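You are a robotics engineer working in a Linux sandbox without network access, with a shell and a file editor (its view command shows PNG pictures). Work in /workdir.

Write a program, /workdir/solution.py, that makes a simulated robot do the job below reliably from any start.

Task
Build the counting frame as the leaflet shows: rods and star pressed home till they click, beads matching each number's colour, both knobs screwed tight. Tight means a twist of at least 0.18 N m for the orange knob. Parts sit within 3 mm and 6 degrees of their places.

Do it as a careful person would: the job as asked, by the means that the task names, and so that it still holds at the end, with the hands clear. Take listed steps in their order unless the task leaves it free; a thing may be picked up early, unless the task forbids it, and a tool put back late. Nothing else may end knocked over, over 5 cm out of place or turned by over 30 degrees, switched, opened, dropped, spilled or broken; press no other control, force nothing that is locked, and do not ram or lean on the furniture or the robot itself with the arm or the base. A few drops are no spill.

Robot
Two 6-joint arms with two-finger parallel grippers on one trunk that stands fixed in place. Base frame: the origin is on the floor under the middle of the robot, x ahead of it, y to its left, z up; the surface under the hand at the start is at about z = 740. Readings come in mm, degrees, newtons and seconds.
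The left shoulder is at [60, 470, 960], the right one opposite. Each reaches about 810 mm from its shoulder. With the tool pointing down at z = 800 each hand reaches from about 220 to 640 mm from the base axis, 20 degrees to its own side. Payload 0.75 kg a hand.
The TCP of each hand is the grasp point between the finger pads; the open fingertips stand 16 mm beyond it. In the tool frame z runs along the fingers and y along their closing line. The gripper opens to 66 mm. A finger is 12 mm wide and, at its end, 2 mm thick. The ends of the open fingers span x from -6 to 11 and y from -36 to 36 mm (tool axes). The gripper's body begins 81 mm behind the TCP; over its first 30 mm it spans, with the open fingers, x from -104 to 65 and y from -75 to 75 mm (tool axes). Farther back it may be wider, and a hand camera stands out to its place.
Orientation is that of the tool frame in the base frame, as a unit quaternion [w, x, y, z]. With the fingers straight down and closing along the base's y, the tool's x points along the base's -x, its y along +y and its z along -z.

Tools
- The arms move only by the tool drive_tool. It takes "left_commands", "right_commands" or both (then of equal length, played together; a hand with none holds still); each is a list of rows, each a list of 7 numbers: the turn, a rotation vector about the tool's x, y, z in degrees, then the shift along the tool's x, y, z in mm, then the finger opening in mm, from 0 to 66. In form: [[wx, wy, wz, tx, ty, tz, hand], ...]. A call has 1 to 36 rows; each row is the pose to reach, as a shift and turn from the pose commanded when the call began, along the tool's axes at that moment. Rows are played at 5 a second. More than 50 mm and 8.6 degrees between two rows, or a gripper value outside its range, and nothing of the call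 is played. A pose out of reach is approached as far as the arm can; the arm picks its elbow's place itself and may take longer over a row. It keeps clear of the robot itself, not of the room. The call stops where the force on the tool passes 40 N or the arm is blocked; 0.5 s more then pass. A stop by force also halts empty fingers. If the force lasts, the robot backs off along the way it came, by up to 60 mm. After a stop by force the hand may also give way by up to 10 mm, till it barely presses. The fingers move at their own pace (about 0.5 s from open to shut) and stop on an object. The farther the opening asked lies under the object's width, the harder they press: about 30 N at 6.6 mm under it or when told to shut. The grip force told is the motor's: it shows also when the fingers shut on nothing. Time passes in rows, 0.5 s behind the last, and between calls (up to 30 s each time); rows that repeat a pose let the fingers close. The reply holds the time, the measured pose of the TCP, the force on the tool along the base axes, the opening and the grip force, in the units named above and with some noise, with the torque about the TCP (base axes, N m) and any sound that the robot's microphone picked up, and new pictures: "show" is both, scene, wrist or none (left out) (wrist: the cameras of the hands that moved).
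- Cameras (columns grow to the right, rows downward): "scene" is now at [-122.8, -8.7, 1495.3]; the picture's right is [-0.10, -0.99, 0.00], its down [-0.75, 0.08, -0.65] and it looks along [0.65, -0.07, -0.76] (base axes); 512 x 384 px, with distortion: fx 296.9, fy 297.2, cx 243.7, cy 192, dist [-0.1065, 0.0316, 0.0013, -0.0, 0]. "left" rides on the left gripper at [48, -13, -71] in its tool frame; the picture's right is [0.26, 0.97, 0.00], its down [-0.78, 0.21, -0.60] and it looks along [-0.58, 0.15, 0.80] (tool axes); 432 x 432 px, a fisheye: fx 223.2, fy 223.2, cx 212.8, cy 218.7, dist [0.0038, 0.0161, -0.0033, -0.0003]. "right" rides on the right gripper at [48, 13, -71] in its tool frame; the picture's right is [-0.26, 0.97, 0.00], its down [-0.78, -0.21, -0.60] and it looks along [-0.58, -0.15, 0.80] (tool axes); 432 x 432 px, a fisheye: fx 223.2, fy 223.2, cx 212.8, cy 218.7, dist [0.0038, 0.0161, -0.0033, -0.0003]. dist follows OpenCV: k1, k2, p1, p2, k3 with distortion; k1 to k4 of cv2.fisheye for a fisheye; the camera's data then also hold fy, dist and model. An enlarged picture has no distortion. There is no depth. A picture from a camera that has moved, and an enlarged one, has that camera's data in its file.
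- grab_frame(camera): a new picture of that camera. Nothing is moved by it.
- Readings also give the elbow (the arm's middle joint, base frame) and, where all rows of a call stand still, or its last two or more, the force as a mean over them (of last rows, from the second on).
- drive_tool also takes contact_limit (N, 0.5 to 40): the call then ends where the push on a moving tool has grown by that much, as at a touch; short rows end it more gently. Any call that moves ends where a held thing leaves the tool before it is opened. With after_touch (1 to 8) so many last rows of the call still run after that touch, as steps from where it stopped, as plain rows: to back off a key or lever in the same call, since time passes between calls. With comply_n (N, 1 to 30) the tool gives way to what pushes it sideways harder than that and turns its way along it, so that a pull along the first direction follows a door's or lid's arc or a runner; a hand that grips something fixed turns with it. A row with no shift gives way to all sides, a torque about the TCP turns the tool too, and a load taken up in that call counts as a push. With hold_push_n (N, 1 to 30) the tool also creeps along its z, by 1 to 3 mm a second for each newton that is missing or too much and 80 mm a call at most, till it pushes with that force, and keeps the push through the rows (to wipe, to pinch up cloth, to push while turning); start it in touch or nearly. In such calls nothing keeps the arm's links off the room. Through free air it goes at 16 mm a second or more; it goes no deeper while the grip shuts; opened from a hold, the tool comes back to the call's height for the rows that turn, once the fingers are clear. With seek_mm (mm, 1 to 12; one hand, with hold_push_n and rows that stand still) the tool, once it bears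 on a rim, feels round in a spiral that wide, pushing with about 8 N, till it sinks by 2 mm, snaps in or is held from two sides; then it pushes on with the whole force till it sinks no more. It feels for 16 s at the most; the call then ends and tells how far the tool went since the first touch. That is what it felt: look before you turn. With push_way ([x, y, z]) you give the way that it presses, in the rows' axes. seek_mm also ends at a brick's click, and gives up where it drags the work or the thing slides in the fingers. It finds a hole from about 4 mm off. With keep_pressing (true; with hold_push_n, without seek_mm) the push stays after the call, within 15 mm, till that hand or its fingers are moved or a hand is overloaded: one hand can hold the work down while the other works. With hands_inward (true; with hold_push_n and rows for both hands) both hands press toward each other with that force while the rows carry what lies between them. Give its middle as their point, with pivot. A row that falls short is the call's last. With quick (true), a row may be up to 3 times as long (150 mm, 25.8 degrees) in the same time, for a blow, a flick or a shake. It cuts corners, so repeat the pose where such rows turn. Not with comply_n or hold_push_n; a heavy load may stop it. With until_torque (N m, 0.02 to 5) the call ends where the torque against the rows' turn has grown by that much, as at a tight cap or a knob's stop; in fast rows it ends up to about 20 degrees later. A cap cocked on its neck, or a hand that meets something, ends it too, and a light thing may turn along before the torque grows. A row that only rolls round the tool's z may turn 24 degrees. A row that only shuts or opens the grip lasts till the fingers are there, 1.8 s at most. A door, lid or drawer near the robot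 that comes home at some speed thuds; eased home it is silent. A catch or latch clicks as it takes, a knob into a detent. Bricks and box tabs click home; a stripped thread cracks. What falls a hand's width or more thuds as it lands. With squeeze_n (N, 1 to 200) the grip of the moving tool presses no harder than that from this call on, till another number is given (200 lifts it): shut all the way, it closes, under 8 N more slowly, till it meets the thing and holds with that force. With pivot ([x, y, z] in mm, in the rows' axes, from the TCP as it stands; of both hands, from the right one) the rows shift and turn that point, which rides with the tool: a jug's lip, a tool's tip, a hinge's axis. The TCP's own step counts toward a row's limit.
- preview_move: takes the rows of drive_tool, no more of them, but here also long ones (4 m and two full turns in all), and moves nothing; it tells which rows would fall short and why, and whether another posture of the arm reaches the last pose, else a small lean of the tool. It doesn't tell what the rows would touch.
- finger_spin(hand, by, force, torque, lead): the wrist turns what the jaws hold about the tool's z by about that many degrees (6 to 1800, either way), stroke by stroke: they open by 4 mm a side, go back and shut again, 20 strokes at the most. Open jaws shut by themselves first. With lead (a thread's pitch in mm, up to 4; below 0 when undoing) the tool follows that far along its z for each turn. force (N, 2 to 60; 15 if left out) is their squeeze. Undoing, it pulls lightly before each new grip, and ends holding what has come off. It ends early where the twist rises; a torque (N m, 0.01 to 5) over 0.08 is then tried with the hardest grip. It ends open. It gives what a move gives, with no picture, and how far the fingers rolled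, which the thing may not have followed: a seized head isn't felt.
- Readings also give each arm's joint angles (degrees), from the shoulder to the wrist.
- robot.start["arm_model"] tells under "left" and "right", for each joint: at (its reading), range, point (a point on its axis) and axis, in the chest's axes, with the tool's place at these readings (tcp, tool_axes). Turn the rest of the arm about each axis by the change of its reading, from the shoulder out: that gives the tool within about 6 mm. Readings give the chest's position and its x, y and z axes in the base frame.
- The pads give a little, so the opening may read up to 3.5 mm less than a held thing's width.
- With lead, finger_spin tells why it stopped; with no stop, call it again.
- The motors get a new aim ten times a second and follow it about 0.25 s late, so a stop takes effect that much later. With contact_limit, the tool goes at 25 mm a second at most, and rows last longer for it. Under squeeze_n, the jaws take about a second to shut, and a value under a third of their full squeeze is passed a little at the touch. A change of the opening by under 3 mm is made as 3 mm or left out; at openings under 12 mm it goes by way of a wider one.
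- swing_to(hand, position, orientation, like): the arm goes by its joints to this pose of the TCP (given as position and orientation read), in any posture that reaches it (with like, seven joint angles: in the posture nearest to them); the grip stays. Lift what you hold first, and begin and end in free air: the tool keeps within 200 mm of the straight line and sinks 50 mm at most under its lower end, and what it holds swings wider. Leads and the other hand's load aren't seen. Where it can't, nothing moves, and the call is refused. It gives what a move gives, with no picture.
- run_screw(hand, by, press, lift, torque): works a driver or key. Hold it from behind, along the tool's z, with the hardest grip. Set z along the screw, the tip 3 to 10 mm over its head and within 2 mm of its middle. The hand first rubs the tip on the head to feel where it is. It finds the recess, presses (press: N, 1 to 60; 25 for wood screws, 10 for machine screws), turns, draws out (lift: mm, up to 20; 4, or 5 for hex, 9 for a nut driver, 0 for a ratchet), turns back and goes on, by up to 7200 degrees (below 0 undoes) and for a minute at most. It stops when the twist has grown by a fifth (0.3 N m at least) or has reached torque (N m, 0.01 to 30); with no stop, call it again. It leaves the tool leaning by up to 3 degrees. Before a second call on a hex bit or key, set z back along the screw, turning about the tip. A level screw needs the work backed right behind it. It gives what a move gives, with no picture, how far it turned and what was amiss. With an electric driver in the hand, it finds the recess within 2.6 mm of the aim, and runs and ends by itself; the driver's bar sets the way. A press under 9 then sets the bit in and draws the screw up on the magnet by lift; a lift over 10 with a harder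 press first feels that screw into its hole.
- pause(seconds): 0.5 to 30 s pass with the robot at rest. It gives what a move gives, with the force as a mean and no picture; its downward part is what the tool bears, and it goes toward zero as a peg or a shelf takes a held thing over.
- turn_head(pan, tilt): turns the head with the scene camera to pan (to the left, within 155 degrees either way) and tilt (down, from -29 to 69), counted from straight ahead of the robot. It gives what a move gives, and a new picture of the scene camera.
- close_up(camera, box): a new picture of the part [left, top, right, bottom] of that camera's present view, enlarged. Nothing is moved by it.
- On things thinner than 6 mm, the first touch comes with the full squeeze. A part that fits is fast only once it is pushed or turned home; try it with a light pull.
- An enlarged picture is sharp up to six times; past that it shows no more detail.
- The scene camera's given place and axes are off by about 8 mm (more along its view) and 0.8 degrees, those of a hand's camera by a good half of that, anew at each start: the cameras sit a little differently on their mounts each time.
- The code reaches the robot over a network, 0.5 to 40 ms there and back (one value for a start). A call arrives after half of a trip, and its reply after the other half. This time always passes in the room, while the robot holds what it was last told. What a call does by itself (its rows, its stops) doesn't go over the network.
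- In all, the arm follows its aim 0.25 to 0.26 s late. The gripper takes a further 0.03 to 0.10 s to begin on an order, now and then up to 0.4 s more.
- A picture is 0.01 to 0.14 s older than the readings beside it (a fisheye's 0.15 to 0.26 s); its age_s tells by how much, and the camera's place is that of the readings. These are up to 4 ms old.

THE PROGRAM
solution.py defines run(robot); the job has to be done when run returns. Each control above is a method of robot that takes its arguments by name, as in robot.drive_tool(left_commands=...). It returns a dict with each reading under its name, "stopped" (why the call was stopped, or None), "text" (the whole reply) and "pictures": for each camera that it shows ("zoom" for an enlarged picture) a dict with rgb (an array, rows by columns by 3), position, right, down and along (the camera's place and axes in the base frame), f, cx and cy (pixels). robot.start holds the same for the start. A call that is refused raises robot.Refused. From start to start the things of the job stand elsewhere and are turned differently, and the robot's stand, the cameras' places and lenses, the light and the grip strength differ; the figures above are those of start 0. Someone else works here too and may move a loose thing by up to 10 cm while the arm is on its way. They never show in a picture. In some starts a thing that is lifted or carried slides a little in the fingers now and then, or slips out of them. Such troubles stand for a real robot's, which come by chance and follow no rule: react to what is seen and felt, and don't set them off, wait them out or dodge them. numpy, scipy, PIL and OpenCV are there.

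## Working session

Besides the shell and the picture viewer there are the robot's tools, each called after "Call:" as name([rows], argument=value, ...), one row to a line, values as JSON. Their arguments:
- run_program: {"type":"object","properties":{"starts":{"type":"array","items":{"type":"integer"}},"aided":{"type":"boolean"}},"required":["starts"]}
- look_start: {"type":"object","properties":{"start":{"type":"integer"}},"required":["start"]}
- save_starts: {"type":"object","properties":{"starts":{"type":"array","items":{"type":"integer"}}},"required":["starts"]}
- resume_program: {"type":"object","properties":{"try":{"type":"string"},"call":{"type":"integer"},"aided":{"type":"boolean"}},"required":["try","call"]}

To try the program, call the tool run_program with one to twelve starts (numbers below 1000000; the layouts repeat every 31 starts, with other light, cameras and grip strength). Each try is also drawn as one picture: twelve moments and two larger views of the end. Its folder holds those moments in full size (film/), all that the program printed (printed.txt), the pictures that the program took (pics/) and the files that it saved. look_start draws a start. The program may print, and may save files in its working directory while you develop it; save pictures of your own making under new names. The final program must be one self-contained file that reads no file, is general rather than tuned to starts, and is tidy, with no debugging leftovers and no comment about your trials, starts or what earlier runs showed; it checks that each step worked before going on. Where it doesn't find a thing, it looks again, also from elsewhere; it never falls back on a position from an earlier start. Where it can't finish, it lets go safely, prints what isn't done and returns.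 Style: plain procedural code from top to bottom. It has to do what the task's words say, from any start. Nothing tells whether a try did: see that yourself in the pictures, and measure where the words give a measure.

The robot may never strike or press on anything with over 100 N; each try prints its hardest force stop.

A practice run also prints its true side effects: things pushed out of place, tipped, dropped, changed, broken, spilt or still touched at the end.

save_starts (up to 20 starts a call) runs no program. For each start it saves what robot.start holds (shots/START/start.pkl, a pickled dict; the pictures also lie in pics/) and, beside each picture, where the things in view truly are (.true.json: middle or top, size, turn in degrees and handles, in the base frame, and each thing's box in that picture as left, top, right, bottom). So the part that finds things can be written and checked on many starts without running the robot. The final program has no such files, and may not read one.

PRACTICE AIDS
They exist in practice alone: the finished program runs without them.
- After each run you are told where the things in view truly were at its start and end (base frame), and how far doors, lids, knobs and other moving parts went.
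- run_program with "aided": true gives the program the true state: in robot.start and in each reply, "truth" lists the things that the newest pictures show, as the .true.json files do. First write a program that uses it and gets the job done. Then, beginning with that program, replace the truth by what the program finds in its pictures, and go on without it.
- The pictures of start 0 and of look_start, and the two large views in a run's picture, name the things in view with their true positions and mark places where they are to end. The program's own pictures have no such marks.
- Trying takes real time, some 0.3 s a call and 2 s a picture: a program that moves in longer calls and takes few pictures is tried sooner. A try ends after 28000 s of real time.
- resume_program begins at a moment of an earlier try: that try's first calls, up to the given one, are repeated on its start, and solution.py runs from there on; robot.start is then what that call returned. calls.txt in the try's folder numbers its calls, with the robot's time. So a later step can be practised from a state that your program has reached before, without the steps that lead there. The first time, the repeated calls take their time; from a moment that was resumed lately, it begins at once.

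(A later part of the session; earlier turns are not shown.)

```bash
cd /workdir && ls && ls src exp tools && wc -l src/*.py solution.py && cat build.sh
```

```text
build.sh
cal.pkl
core.py
exp
lib0.py
lv.py
mot0.py
pics
runs
shots
sight.pkl
solution.py
src
src_old
start0
strokes.pkl
tools
view
vis0.py
x0.pkl
exp:
dev.py
e1.py
e10.py
e11.py
e12.py
e13.py
e2.py
e3.py
e4.py
e5.py
e6.py
e7.py
e8.py
e9.py
full.py

src:
a_geometry.py
b_motion.py
c_vision.py
d_base.py
e_calibration.py
f_parts.py
g_survey.py
h_hand.py
ha_search.py
i_drag.py
j_pick.py
k_place.py
l_fasten.py
m_job.py

tools:
cal1.py
cal2.py
cal2b.py
cal3.py
cal4.py
det.py
drag.py
dv.py
ed.py
grid.py
mont.py
plot.py
shp.py
sys1.py
   168 src/a_geometry.py
   128 src/b_motion.py
   203 src/c_vision.py
    80 src/d_base.py
   128 src/e_calibration.py
   168 src/f_parts.py
   105 src/g_survey.py
   142 src/h_hand.py
    42 src/ha_search.py
   136 src/i_drag.py
   192 src/j_pick.py
   138 src/k_place.py
   140 src/l_fasten.py
    81 src/m_job.py
  1856 solution.py
  3707 total
#!/bin/bash
# build.sh [exp-file]: concatenates src into solution.py (and core.py for offline use)
cd /workdir; cat src/[a-y]_*.py > core.py
if [ -n "$1" ]; then cat core.py exp/dev.py "$@" > solution.py; else cat core.py src/z_run.py > solution.py; fi
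```

```bash
cd /workdir && cat src/a_*.py src/b_*.py src/c_*.py
```

```text
"""Builds the counting frame of the leaflet with two soft arms that are guided by their cameras.

Lengths are in mm and angles in degrees. A pose is a 4 x 4 matrix in the robot's base frame; a step
is six numbers: a shift and a rotation vector along the base axes.
"""
import itertools
import re
from types import SimpleNamespace as Record

import cv2
import numpy as np
from scipy.optimize import least_squares
from scipy.spatial.transform import Rotation

TABLE = 740.0
UP = np.array([0.0, 0.0, 1.0])


class Stuck(Exception):
    """The job can't be finished."""


class Mishap(Exception):
    """Something didn't go as planned: look round and try again."""


# ---------------------------------------------------------------- geometry

def unit(vectors):
    vectors = np.asarray(vectors, float)
    return vectors / (np.linalg.norm(vectors, axis=-1, keepdims=True) + 1e-12)


def length(vectors):
    return np.linalg.norm(vectors, axis=-1)


def wrap(angle, period=360.0):
    return (angle + period / 2) % period - period / 2


def bearing(vector):
    return np.degrees(np.arctan2(vector[1], vector[0]))


def level(angle):
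    """The level unit vector with this bearing."""
    return np.array([np.cos(np.radians(angle)), np.sin(np.radians(angle)), 0.0])


def turn(vector):
    return cv2.Rodrigues(np.radians(np.asarray(vector, float)))[0]


def turn_of(axes):
    return np.degrees(Rotation.from_matrix(axes[..., :3, :3]).as_rotvec())


def frame(position, axes=None, yaw=0.0):
    pose = np.eye(4)
    pose[:3, :3] = turn(UP * yaw) if axes is None else axes
    pose[:3, 3] = position
    return pose


def inverse(pose):
    return np.linalg.inv(pose)


def carry(pose, points):
    return np.asarray(points, float) @ pose[:3, :3].T + pose[:3, 3]


def shifted(pose, shift):
    return frame(pose[:3, 3] + shift, pose[:3, :3])


def stepped(pose, step):
    return frame(pose[:3, 3] + step[:3], turn(step[3:]) @ pose[:3, :3])


def step_between(start, end):
    spin = end[..., :3, :3] @ np.swapaxes(start[..., :3, :3], -1, -2)
    return np.concatenate([end[..., :3, 3] - start[..., :3, 3], turn_of(spin)], -1)


def yaw_of(pose):
    return bearing(pose[:3, 0])


def tool_axes(heading, tilt=0.0, roll=0.0):
    """Fingers down, then tilted outward along the heading, then rolled about themselves."""
    return turn(UP * heading) @ turn([0, 180 - tilt, 0]) @ turn(UP * roll)


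# ---------------------------------------------------------------- the arms' kinematics

UPPER_ARM, FOREARM, HAND = np.array([60.0, 0.0, 300.0]), 300.0, 200.0
JOINT_AXES = (2, 1, 1, 2, 1, 2)
JOINT_RANGE = np.array([[-170, 170], [-100, 66], [26, 168], [-110, 110], [18, 118], [-168, 168]])
USUAL_JOINTS = np.array([0.0, 30.0, 70.0, 0.0, 70.0, 0.0])


def links(arm, joints):
    """The frames of the six joints and of the tool; the joints may be a stack of postures."""
    angles = np.radians(joints)
    offsets = (arm.shoulder, 0, UPPER_ARM, UP * FOREARM, 0, 0, UP * HAND)
    frames = []
    for index, offset in enumerate(offsets):
        link = np.broadcast_to(np.eye(4), angles.shape[:-1] + (4, 4)).copy()
        link[..., :3, 3] = offset
        if index < 6:
            a, b = (JOINT_AXES[index] + 1) % 3, (JOINT_AXES[index] + 2) % 3
            link[..., a, a] = link[..., b, b] = np.cos(angles[..., index])
            link[..., b, a] = np.sin(angles[..., index])
            link[..., a, b] = -link[..., b, a]
        frames.append(frames[-1] @ link if frames else link)
    return frames


def forward(arm, joints):
    return links(arm, joints)[-1]


def backward(arm, pose):
    """The joints for a pose with the elbow up; a pose that is too far gives a stretched arm."""
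    wrist = pose[:3, 3] - pose[:3, 2] * HAND - arm.shoulder
    upper, crook = length(UPPER_ARM), np.arctan2(UPPER_ARM[0], UPPER_ARM[2])
    bend = np.arccos(np.clip((wrist @ wrist - upper ** 2 - FOREARM ** 2) / (2 * upper * FOREARM), -1, 1))
    lean = np.arctan2(length(wrist[:2]), wrist[2]) - np.arctan2(FOREARM * np.sin(bend), upper + FOREARM * np.cos(bend))
    rest = (turn(UP * bearing(wrist)) @ turn([0, np.degrees(lean + bend), 0])).T @ pose[:3, :3]
    return np.degrees([np.arctan2(wrist[1], wrist[0]), lean - crook, bend + crook, np.arctan2(rest[1, 2], rest[0, 2]),
                       np.arccos(np.clip(rest[2, 2], -1, 1)), np.arctan2(rest[2, 1], -rest[2, 0])])


def jacobian(arm, joints, point):
    """The step of a point that rides with the tool, for one degree of each joint."""
    frames = links(arm, joints)
    axes = np.array([frames[index][:3, axis] for index, axis in enumerate(JOINT_AXES)])
    levers = point - np.array([link[:3, 3] for link in frames[:6]])
    return np.vstack([np.radians(np.cross(axes, levers)).T, axes.T])


def joint_errors(joints, error):
    """True minus read joint angles: an offset, a part that grows with the angle, and sag."""
    lean = np.radians(np.cumsum(joints[..., [1, 2, 4]], -1))
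    wrong = error[:6] + error[6:12] * np.radians(joints - USUAL_JOINTS)
    wrong[..., [1, 2, 4]] += error[12:15] * (np.sin(lean) - [0.5, 1.0, 0.0])
    return wrong


def true_tool(arm, joints):
    return forward(arm, joints + joint_errors(joints, arm.error))


def joints_for(arm, pose):
    """The joint readings at which the tool truly has this pose."""
    true = backward(arm, pose)
    return true - joint_errors(true - joint_errors(true, arm.error), arm.error)


def room_of(joints):
    """How many degrees the joints stay within their range; below 0 they are out of it."""
    return min(np.min(joints - JOINT_RANGE[:, 0]), np.min(JOINT_RANGE[:, 1] - joints))


def room_in_joints(arm, pose):
    return room_of(joints_for(arm, pose))


# ---------------------------------------------------------------- moving

CAMERA_PLACE = np.array([48.0, 13.0, -71.0])
OPEN, SHUT = 66.0, 0.0
STIFFNESS = np.array([2.5, 4.0, 5.5, 1.2, 2.3, 0.6])


def read_pose(reply, side):
    w, x, y, z = reply[side + '_orientation']
    return frame(reply[side + '_position'], Rotation.from_quat([x, y, z, w]).as_matrix())


def picture_pose(picture):
    axes = np.array([picture['right'], picture['down'], picture['along']], float).T
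    return frame(picture['position'], Rotation.from_matrix(axes).as_matrix())


def new_arm(robot, side):
    start, sign = robot.start, 1 if side == 'left' else -1
    tool, camera = read_pose(start, side), picture_pose(start['pictures'][side])
    mount = frame(CAMERA_PLACE * [1, -sign, 1], tool[:3, :3].T @ camera[:3, :3])
    shoulder = np.add(start['chest position'], start['arm_model'][side]['point'][1]).round()
    arm = Record(robot=robot, side=side, sign=sign, shoulder=shoulder, mount=mount, error=np.zeros(21),
                 bias=tool[:3, 3] - (camera @ inverse(mount))[:3, 3], lens=start['pictures'][side],
                 balance=None, command=tool, opening=OPEN, load=None, clicked=False)
    note(arm, start)
    return arm


def note(arm, reply):
    """Keeps what a reply tells about the arm."""
    arm.reply, arm.still = reply, False
    arm.joints = backward(arm, shifted(read_pose(reply, arm.side), -arm.bias))
    arm.tool = true_tool(arm, arm.joints)
    arm.width = reply[arm.side + '_opening']
    arm.force = np.array(reply[arm.side + '_ft_force'])
    arm.clicked |= bool(re.search(r'heard:.*(snap|click)', reply.get('text', '')))


def droop(arm, joints):
    """How far each joint hangs under its command, and how far friction holds it back either way."""
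    frames = links(arm, joints)
    reach = length(0.7 * frames[4][:2, 3] + 0.3 * frames[6][:2, 3] - arm.shoulder[:2])
    hang = np.array([0.0, 0.0033 * reach - 0.33, 0.4, 0.0, 0.05, 0.0])
    return hang, np.array([0.15, 0.4 + 0.52 * hang[1], 0.42, 0.2, 0.28, 0.15])


def play(arm, commands, opening=None, **options):
    """Commands these joint postures, one a row, with rows put in where a step is too long."""
    arm.opening = arm.opening if opening is None else opening
    if arm.command is None:
        swing(arm, arm.tool)
    poses = [arm.command]
    for joints in commands:
        last = poses[-1]
        step = step_between(last, forward(arm, joints))
        rolling = length(step[:3]) + length(np.cross(step[3:], last[:3, 2])) < 1e-4
        count = int(max(length(step[:3]) / 48, length(step[3:]) / (23.5 if rolling else 8.3))) + 1
        poses += [stepped(last, step * (index + 1) / count) for index in range(count)]
    for first in range(1, len(poses), 36):
        moves = [inverse(arm.command) @ pose for pose in poses[first:first + 36]]
        rows = [[*map(float, turn_of(move)), *map(float, move[:3, 3]), float(arm.opening)] for move in moves]
        reply = arm.robot.drive_tool(**{arm.side + '_commands': rows}, **options)
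        note(arm, reply)
        if reply['stopped']:
            arm.command = forward(arm, arm.joints)
            return reply['stopped']
        if 'out of reach' in reply['text']:
            arm.command = None
            return 'out of reach'
        arm.command = poses[first + len(moves) - 1]
    return None


def rest_command(arm, joints):
    """The command under which the arm stays at these joints without straining."""
    return joints - droop(arm, joints)[0]


def follow(arm, path, opening=None):
    """Moves through these joint postures, with each joint led by its friction."""
    commands, last = [], arm.joints
    for joints in path:
        hang, friction = droop(arm, joints)
        commands.append(joints - hang + friction * np.clip((joints - last) / 0.1, -1, 1))
        last = joints
    stopped = play(arm, commands + [commands[-1], rest_command(arm, last)], opening)
    if stopped and stopped != 'out of reach':
        raise Mishap(stopped)


def line(arm, *poses, speed=25.0):
    """Moves the tool straight from pose to pose, by this many mm a row."""
    path, last = [], arm.tool
    for pose in poses:
        step = step_between(last, pose)
        count = int(max(length(step[:3]) / speed, length(step[3:]) / 6.0)) + 1
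        path += [joints_for(arm, stepped(last, step * (index + 1) / count)) for index in range(count)]
        last = pose
    if min(room_of(joints) for joints in path) < min(room_of(arm.joints) - 2, -6):
        raise Mishap(f'the {arm.side} hand has no straight way to its goal')
    follow(arm, path)


def swing(arm, pose):
    """Goes to a pose by the joints, in free air."""
    joints = rest_command(arm, joints_for(arm, pose))
    arm.command = forward(arm, joints)
    x, y, z, w = Rotation.from_matrix(arm.command[:3, :3]).as_quat()
    like = np.insert(joints * [-arm.sign, 1, 1, -arm.sign, 1, -arm.sign], 2, 0.0)
    note(arm, arm.robot.swing_to(hand=arm.side, position=arm.command[:3, 3].tolist(),
                                 orientation=[float(w), float(x), float(y), float(z)], like=like.tolist()))


def wait(arm):
    """Waits till the arm has come to rest, as pictures are older than their readings."""
    for _ in range(4):
        if arm.still:
            break
        before = arm.tool
        note(arm, arm.robot.pause(seconds=0.5))
        arm.still = length(arm.tool[:3, 3] - before[:3, 3]) < 0.8


def park(arm):
    swing(arm, frame([250, arm.sign * 430, TABLE + 320], tool_axes(0)))


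# ---------------------------------------------------------------- pictures

WOOD_TINT = np.array([1.0, 0.81, 0.60])
PAINTS = {'purple': (256, 322, 0.28), 'blue': (195, 256, 0.33), 'red': (338, 370, 0.52), 'green': (80, 178, 0.27),
          'orange': (10, 27, 0.72), 'yellow': (36, 60, 0.68)}


def camera_pose(job, camera):
    """Where a camera truly is."""
    if camera is job.scene:
        return camera.given @ stepped(np.eye(4), camera.error)
    return camera.tool @ stepped(camera.mount, camera.error[15:])


def look(job, camera, points, margin=0.0):
    """An enlarged picture that takes in these points and a margin in mm round them."""
    if camera is not job.scene:
        wait(camera)
    lens, local = camera.lens, carry(inverse(camera_pose(job, camera)), np.reshape(points, (-1, 3)))
    radius = np.minimum(np.arctan2(length(local[:, :2]), local[:, 2]), 1.0)
    if lens.get('model') != 'fisheye':
        radius = np.tan(radius) * (1 + lens.get('dist', [0])[0] * np.tan(radius) ** 2 * 0.8)
    pixels = unit(local[:, :2]) * radius[:, None] * lens['f'] + [lens['cx'], lens['cy']]
    border = (margin / length(local) * lens['f'])[:, None]
    size = np.array(lens['rgb'].shape[1::-1])
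    low = np.clip((pixels - border).min(0), 0, size - 24)
    high = np.clip((pixels + border).max(0), low + 24, size)
    picture = job.robot.close_up(camera=camera.side, box=[*map(int, low), *map(int, high)])['pictures']['zoom']
    joints = None
    if camera is not job.scene:
        camera.joints = joints = backward(camera, picture_pose(picture) @ inverse(camera.mount))
        camera.tool = true_tool(camera, joints)
    return new_view(camera, picture['rgb'], picture['f'], [picture['cx'], picture['cy']], camera_pose(job, camera), joints)


def new_view(camera, rgb, focal, centre, pose, joints):
    image = cv2.GaussianBlur(rgb.astype(np.float32), (0, 0), 0.7)
    if camera.balance is None:
        camera.balance = colour_balance(image)
    return Record(camera=camera, image=image * camera.balance, focal=focal, centre=np.array(centre), pose=pose, joints=joints)


def colour_balance(image):
    """The gains that give the wood in a picture its usual tint."""
    hue, saturation, value = np.moveaxis(cv2.cvtColor(image / 255, cv2.COLOR_RGB2HSV), -1, 0)
    wood = image[(hue > 12) & (hue < 75) & (saturation > 0.15) & (value > 0.3) & (value < 0.98)]
    if len(wood) < 1000:
        return np.ones(3, np.float32)
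    gains = WOOD_TINT / np.median(wood / wood[:, :1], 0)
    return (gains / gains.mean()).astype(np.float32)


def painted(colours, paint, depth=1.0):
    """Which of these colours are of this paint. Less depth admits the paler shades of a glossy flank."""
    hue, saturation, value = np.moveaxis(cv2.cvtColor(np.ascontiguousarray(colours / 255), cv2.COLOR_RGB2HSV), -1, 0)
    low, high, least = PAINTS[paint]
    return ((hue - low) % 360 < high - low) & (saturation > least * depth) & (saturation * value > (0.3 if least > 0.6 else 0.08) * depth)


def project(view, points):
    local = carry(inverse(view.pose), points)
    return local[..., :2] / np.maximum(local[..., 2:], 1.0) * view.focal + view.centre


def in_picture(view, pixels, border=2):
    return np.all((pixels > border) & (pixels < np.array(view.image.shape[1::-1]) - 1 - border), -1)


def sample(image, pixels):
    pixels = pixels.astype(np.float32)
    return cv2.remap(image, pixels[..., 0], pixels[..., 1], cv2.INTER_LINEAR, borderMode=cv2.BORDER_REPLICATE)


def on_level(view, pixels, height):
    """Where the rays through these pixels meet a level plane."""
    flat = (np.reshape(pixels, (-1, 2)) - view.centre) / view.focal
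    rays = np.c_[flat, np.ones(len(flat))] @ view.pose[:3, :3].T
    return view.pose[:3, 3] + rays * ((height - view.pose[2, 3]) / np.minimum(rays[:, 2], -1e-3))[:, None]


def patches(view, mask, height, least, most):
    """The middles, on a level plane, of the patches of a mask that show so many square mm to the camera."""
    _, _, stats, middles = cv2.connectedComponentsWithStats(mask.astype(np.uint8))
    places = on_level(view, middles[1:], height)
    local = carry(inverse(view.pose), places)
    area = stats[1:, 4] * (local[:, 2] / view.focal) ** 2 * local[:, 2] / length(local)
    return places[(area > least) & (area < most)]


# ---------------------------------------------------------------- fitting shapes to pictures
# A shape is a function of the eye's place in the thing's own frame. It gives the outlines seen from
# there as (points, tangents, kind), running counter-clockwise. The kind is a paint, 'hole', 'steel' or 'wood'.

def ring(middle, radius, count=16):
    angles = np.arange(count) * 2 * np.pi / count
    spokes = np.c_[np.cos(angles), np.sin(angles), np.zeros(count)]
    return middle + radius * spokes, np.cross(UP, spokes)


def lathe(profile, middle=(0.0, 0.0, 0.0)):
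    """Points on the body that a profile of (radius, height) sweeps out round an upright axis."""
    return np.vstack([ring(np.add(middle, UP * height), radius, 48)[0] for radius, height in profile])


def silhouette(bodies, eye, spacing):
    """The outline of convex bodies taken together; each is a cloud of points."""
    middle = np.vstack(bodies).mean(0)
    toward = unit(eye - middle)
    across = unit(np.cross(toward, [0.31, 0.57, 0.11]))

    def flat(points):
        return (points - eye) @ np.c_[across, np.cross(toward, across)] * (length(eye - middle) / ((eye - points) @ toward))[:, None]

    hulls = [body[cv2.convexHull(flat(body).astype(np.float32), returnPoints=False)[:, 0]] for body in bodies]
    rims = [np.roll(flat(hull), -1, 0) - flat(hull) for hull in hulls]
    pieces = []
    for hull, rim in zip(hulls, rims):
        run = np.append(0, np.cumsum(length(rim)))
        marks = np.arange(spacing / 2, run[-1], spacing)
        side = np.searchsorted(run, marks) - 1
        sides = (np.roll(hull, -1, 0) - hull)[side]
        points = hull[side] + sides * ((marks - run[side]) / length(rim)[side])[:, None]
        free = np.ones(len(points), bool)
        for other, other_rim in zip(hulls, rims):
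            if other is not hull:
                outward = unit(other_rim[:, ::-1] * [1, -1])
                free &= np.sum((flat(points)[:, None] - flat(other)) * outward, -1).max(1) > 0.8
        pieces.append((points[free], unit(sides[free])))
    return tuple(map(np.vstack, zip(*pieces)))


def find_edges(view, points, tangents, kind, reach):
    """Seeks the edge across each outline point. Gives the outward normals, how far out the edges lie,
    which were found, which are in the picture, and the size of a pixel there."""
    rays = points - view.pose[:3, 3]
    normals = unit(np.cross(rays, tangents))
    pixel = np.maximum(rays @ view.pose[:3, 2], 1.0) / view.focal
    stride = max(reach, 2.5 * np.median(pixel)) / 12
    gap = int(np.clip(np.ceil(1.2 * np.median(pixel) / stride), 1, 6))
    skirt = 2 * gap + 1
    offsets = np.arange(-12 - skirt, 13 + skirt) * stride
    across = points[:, None] + offsets[:, None] * normals[:, None]
    smear = tangents * np.maximum(pixel, 0.6 if kind == 'wood' else 0.0)[:, None]
    colours = sum(sample(view.image, project(view, across + way * smear[:, None])) for way in (-1, 0, 1)) / 3
    inner, outer = colours[:, :25], colours[:, -25:]
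    rise = colours[:, skirt + gap:skirt + gap + 25] - colours[:, skirt - gap:skirt - gap + 25]
    strength = length(rise)
    if kind in PAINTS:
        fitting = painted(inner, kind, 0.65) & ~painted(outer, kind, 0.8)
    elif kind == 'hole':
        fitting = inner.sum(-1) < 0.62 * outer.sum(-1)
    elif kind == 'steel':
        fitting = (inner[..., 0] < 1.3 * inner[..., 2] + 10) & (outer[..., 0] > 1.2 * outer[..., 2])
    else:
        fitting = (inner.sum(-1) > 150) & (inner[..., 0] > 1.12 * inner[..., 2])
    peak = (strength[:, 1:-1] >= strength[:, :-2]) & (strength[:, 1:-1] >= strength[:, 2:]) & fitting[:, 1:-1]
    score = np.sqrt(strength[:, 1:-1]) * peak * np.exp(-0.5 * (np.arange(-11, 12) / 11) ** 2)
    best, each = score.argmax(1) + 1, np.arange(len(points))
    before, top, after = (strength[each, best + way] for way in (-1, 0, 1))
    found = peak[each, best - 1] & (top > (5 if kind == 'wood' else 12))
    distance = (best - 12 + 0.5 * (before - after) / np.minimum(before - 2 * top + after, -1e-6)) * stride
    shown = in_picture(view, project(view, points), 4)
    return normals, np.where(found, distance, 0.0), found & shown, shown, pixel


def new_part(shape, pose, spread):
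    """A thing to be fitted: its shape, its expected pose and how far it may be from that."""
    return Record(shape=shape, pose=pose, spread=np.array(spread, float), support=0.0, count=0)


def gather_edges(view, part, reach):
    """Points on the edges found for a part, with their normals and weights, and how many were sought."""
    rows, sought = [np.zeros((0, 8))], 0
    for points, tangents, kind in part.shape(carry(inverse(part.pose), view.pose[:3, 3])):
        if not len(points):
            continue
        points = carry(part.pose, points)
        normals, distance, found, shown, pixel = find_edges(view, points, tangents @ part.pose[:3, :3].T, kind, reach)
        noise = np.hypot(0.12, 0.4 * pixel) * (1.5 if kind == 'wood' else 1.0)
        rows.append(np.c_[points, normals, distance, noise][found])
        sought += shown.sum()
    return np.vstack(rows), sought


def fit(views, part, reaches=(4.0, 2.0, 1.0)):
    """Moves a part till its outlines lie on the edges in the views, and notes how well they do."""
    expected, prior = part.pose, np.diag(part.spread ** -2.0)
    for reach in reaches:
        gathered = [gather_edges(view, part, reach) for view in views]
        edges = np.vstack([rows for rows, _ in gathered])
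        normals, distance, noise = edges[:, 3:6], edges[:, 6], edges[:, 7]
        slopes = np.c_[normals, np.radians(np.cross(edges[:, :3] - part.pose[:3, 3], normals))]
        pull, step = prior @ step_between(part.pose, expected), np.zeros(6)
        for tolerance in np.geomspace(reach, reach / 8, 6):
            weights = 1 / (1 + ((distance - slopes @ step) / np.maximum(tolerance, 1.5 * noise)) ** 2) ** 2 / (2 * noise) ** 2
            part.certainty = slopes.T @ (slopes * weights[:, None])
            step = np.linalg.solve(part.certainty + prior, slopes.T @ (weights * distance) + pull)
        part.pose = stepped(part.pose, step)
    part.count = int(np.sum(np.abs(distance - slopes @ step) < 2.5 * noise))
    part.support = part.count / max(sum(sought for _, sought in gathered), 1)
    return part
```

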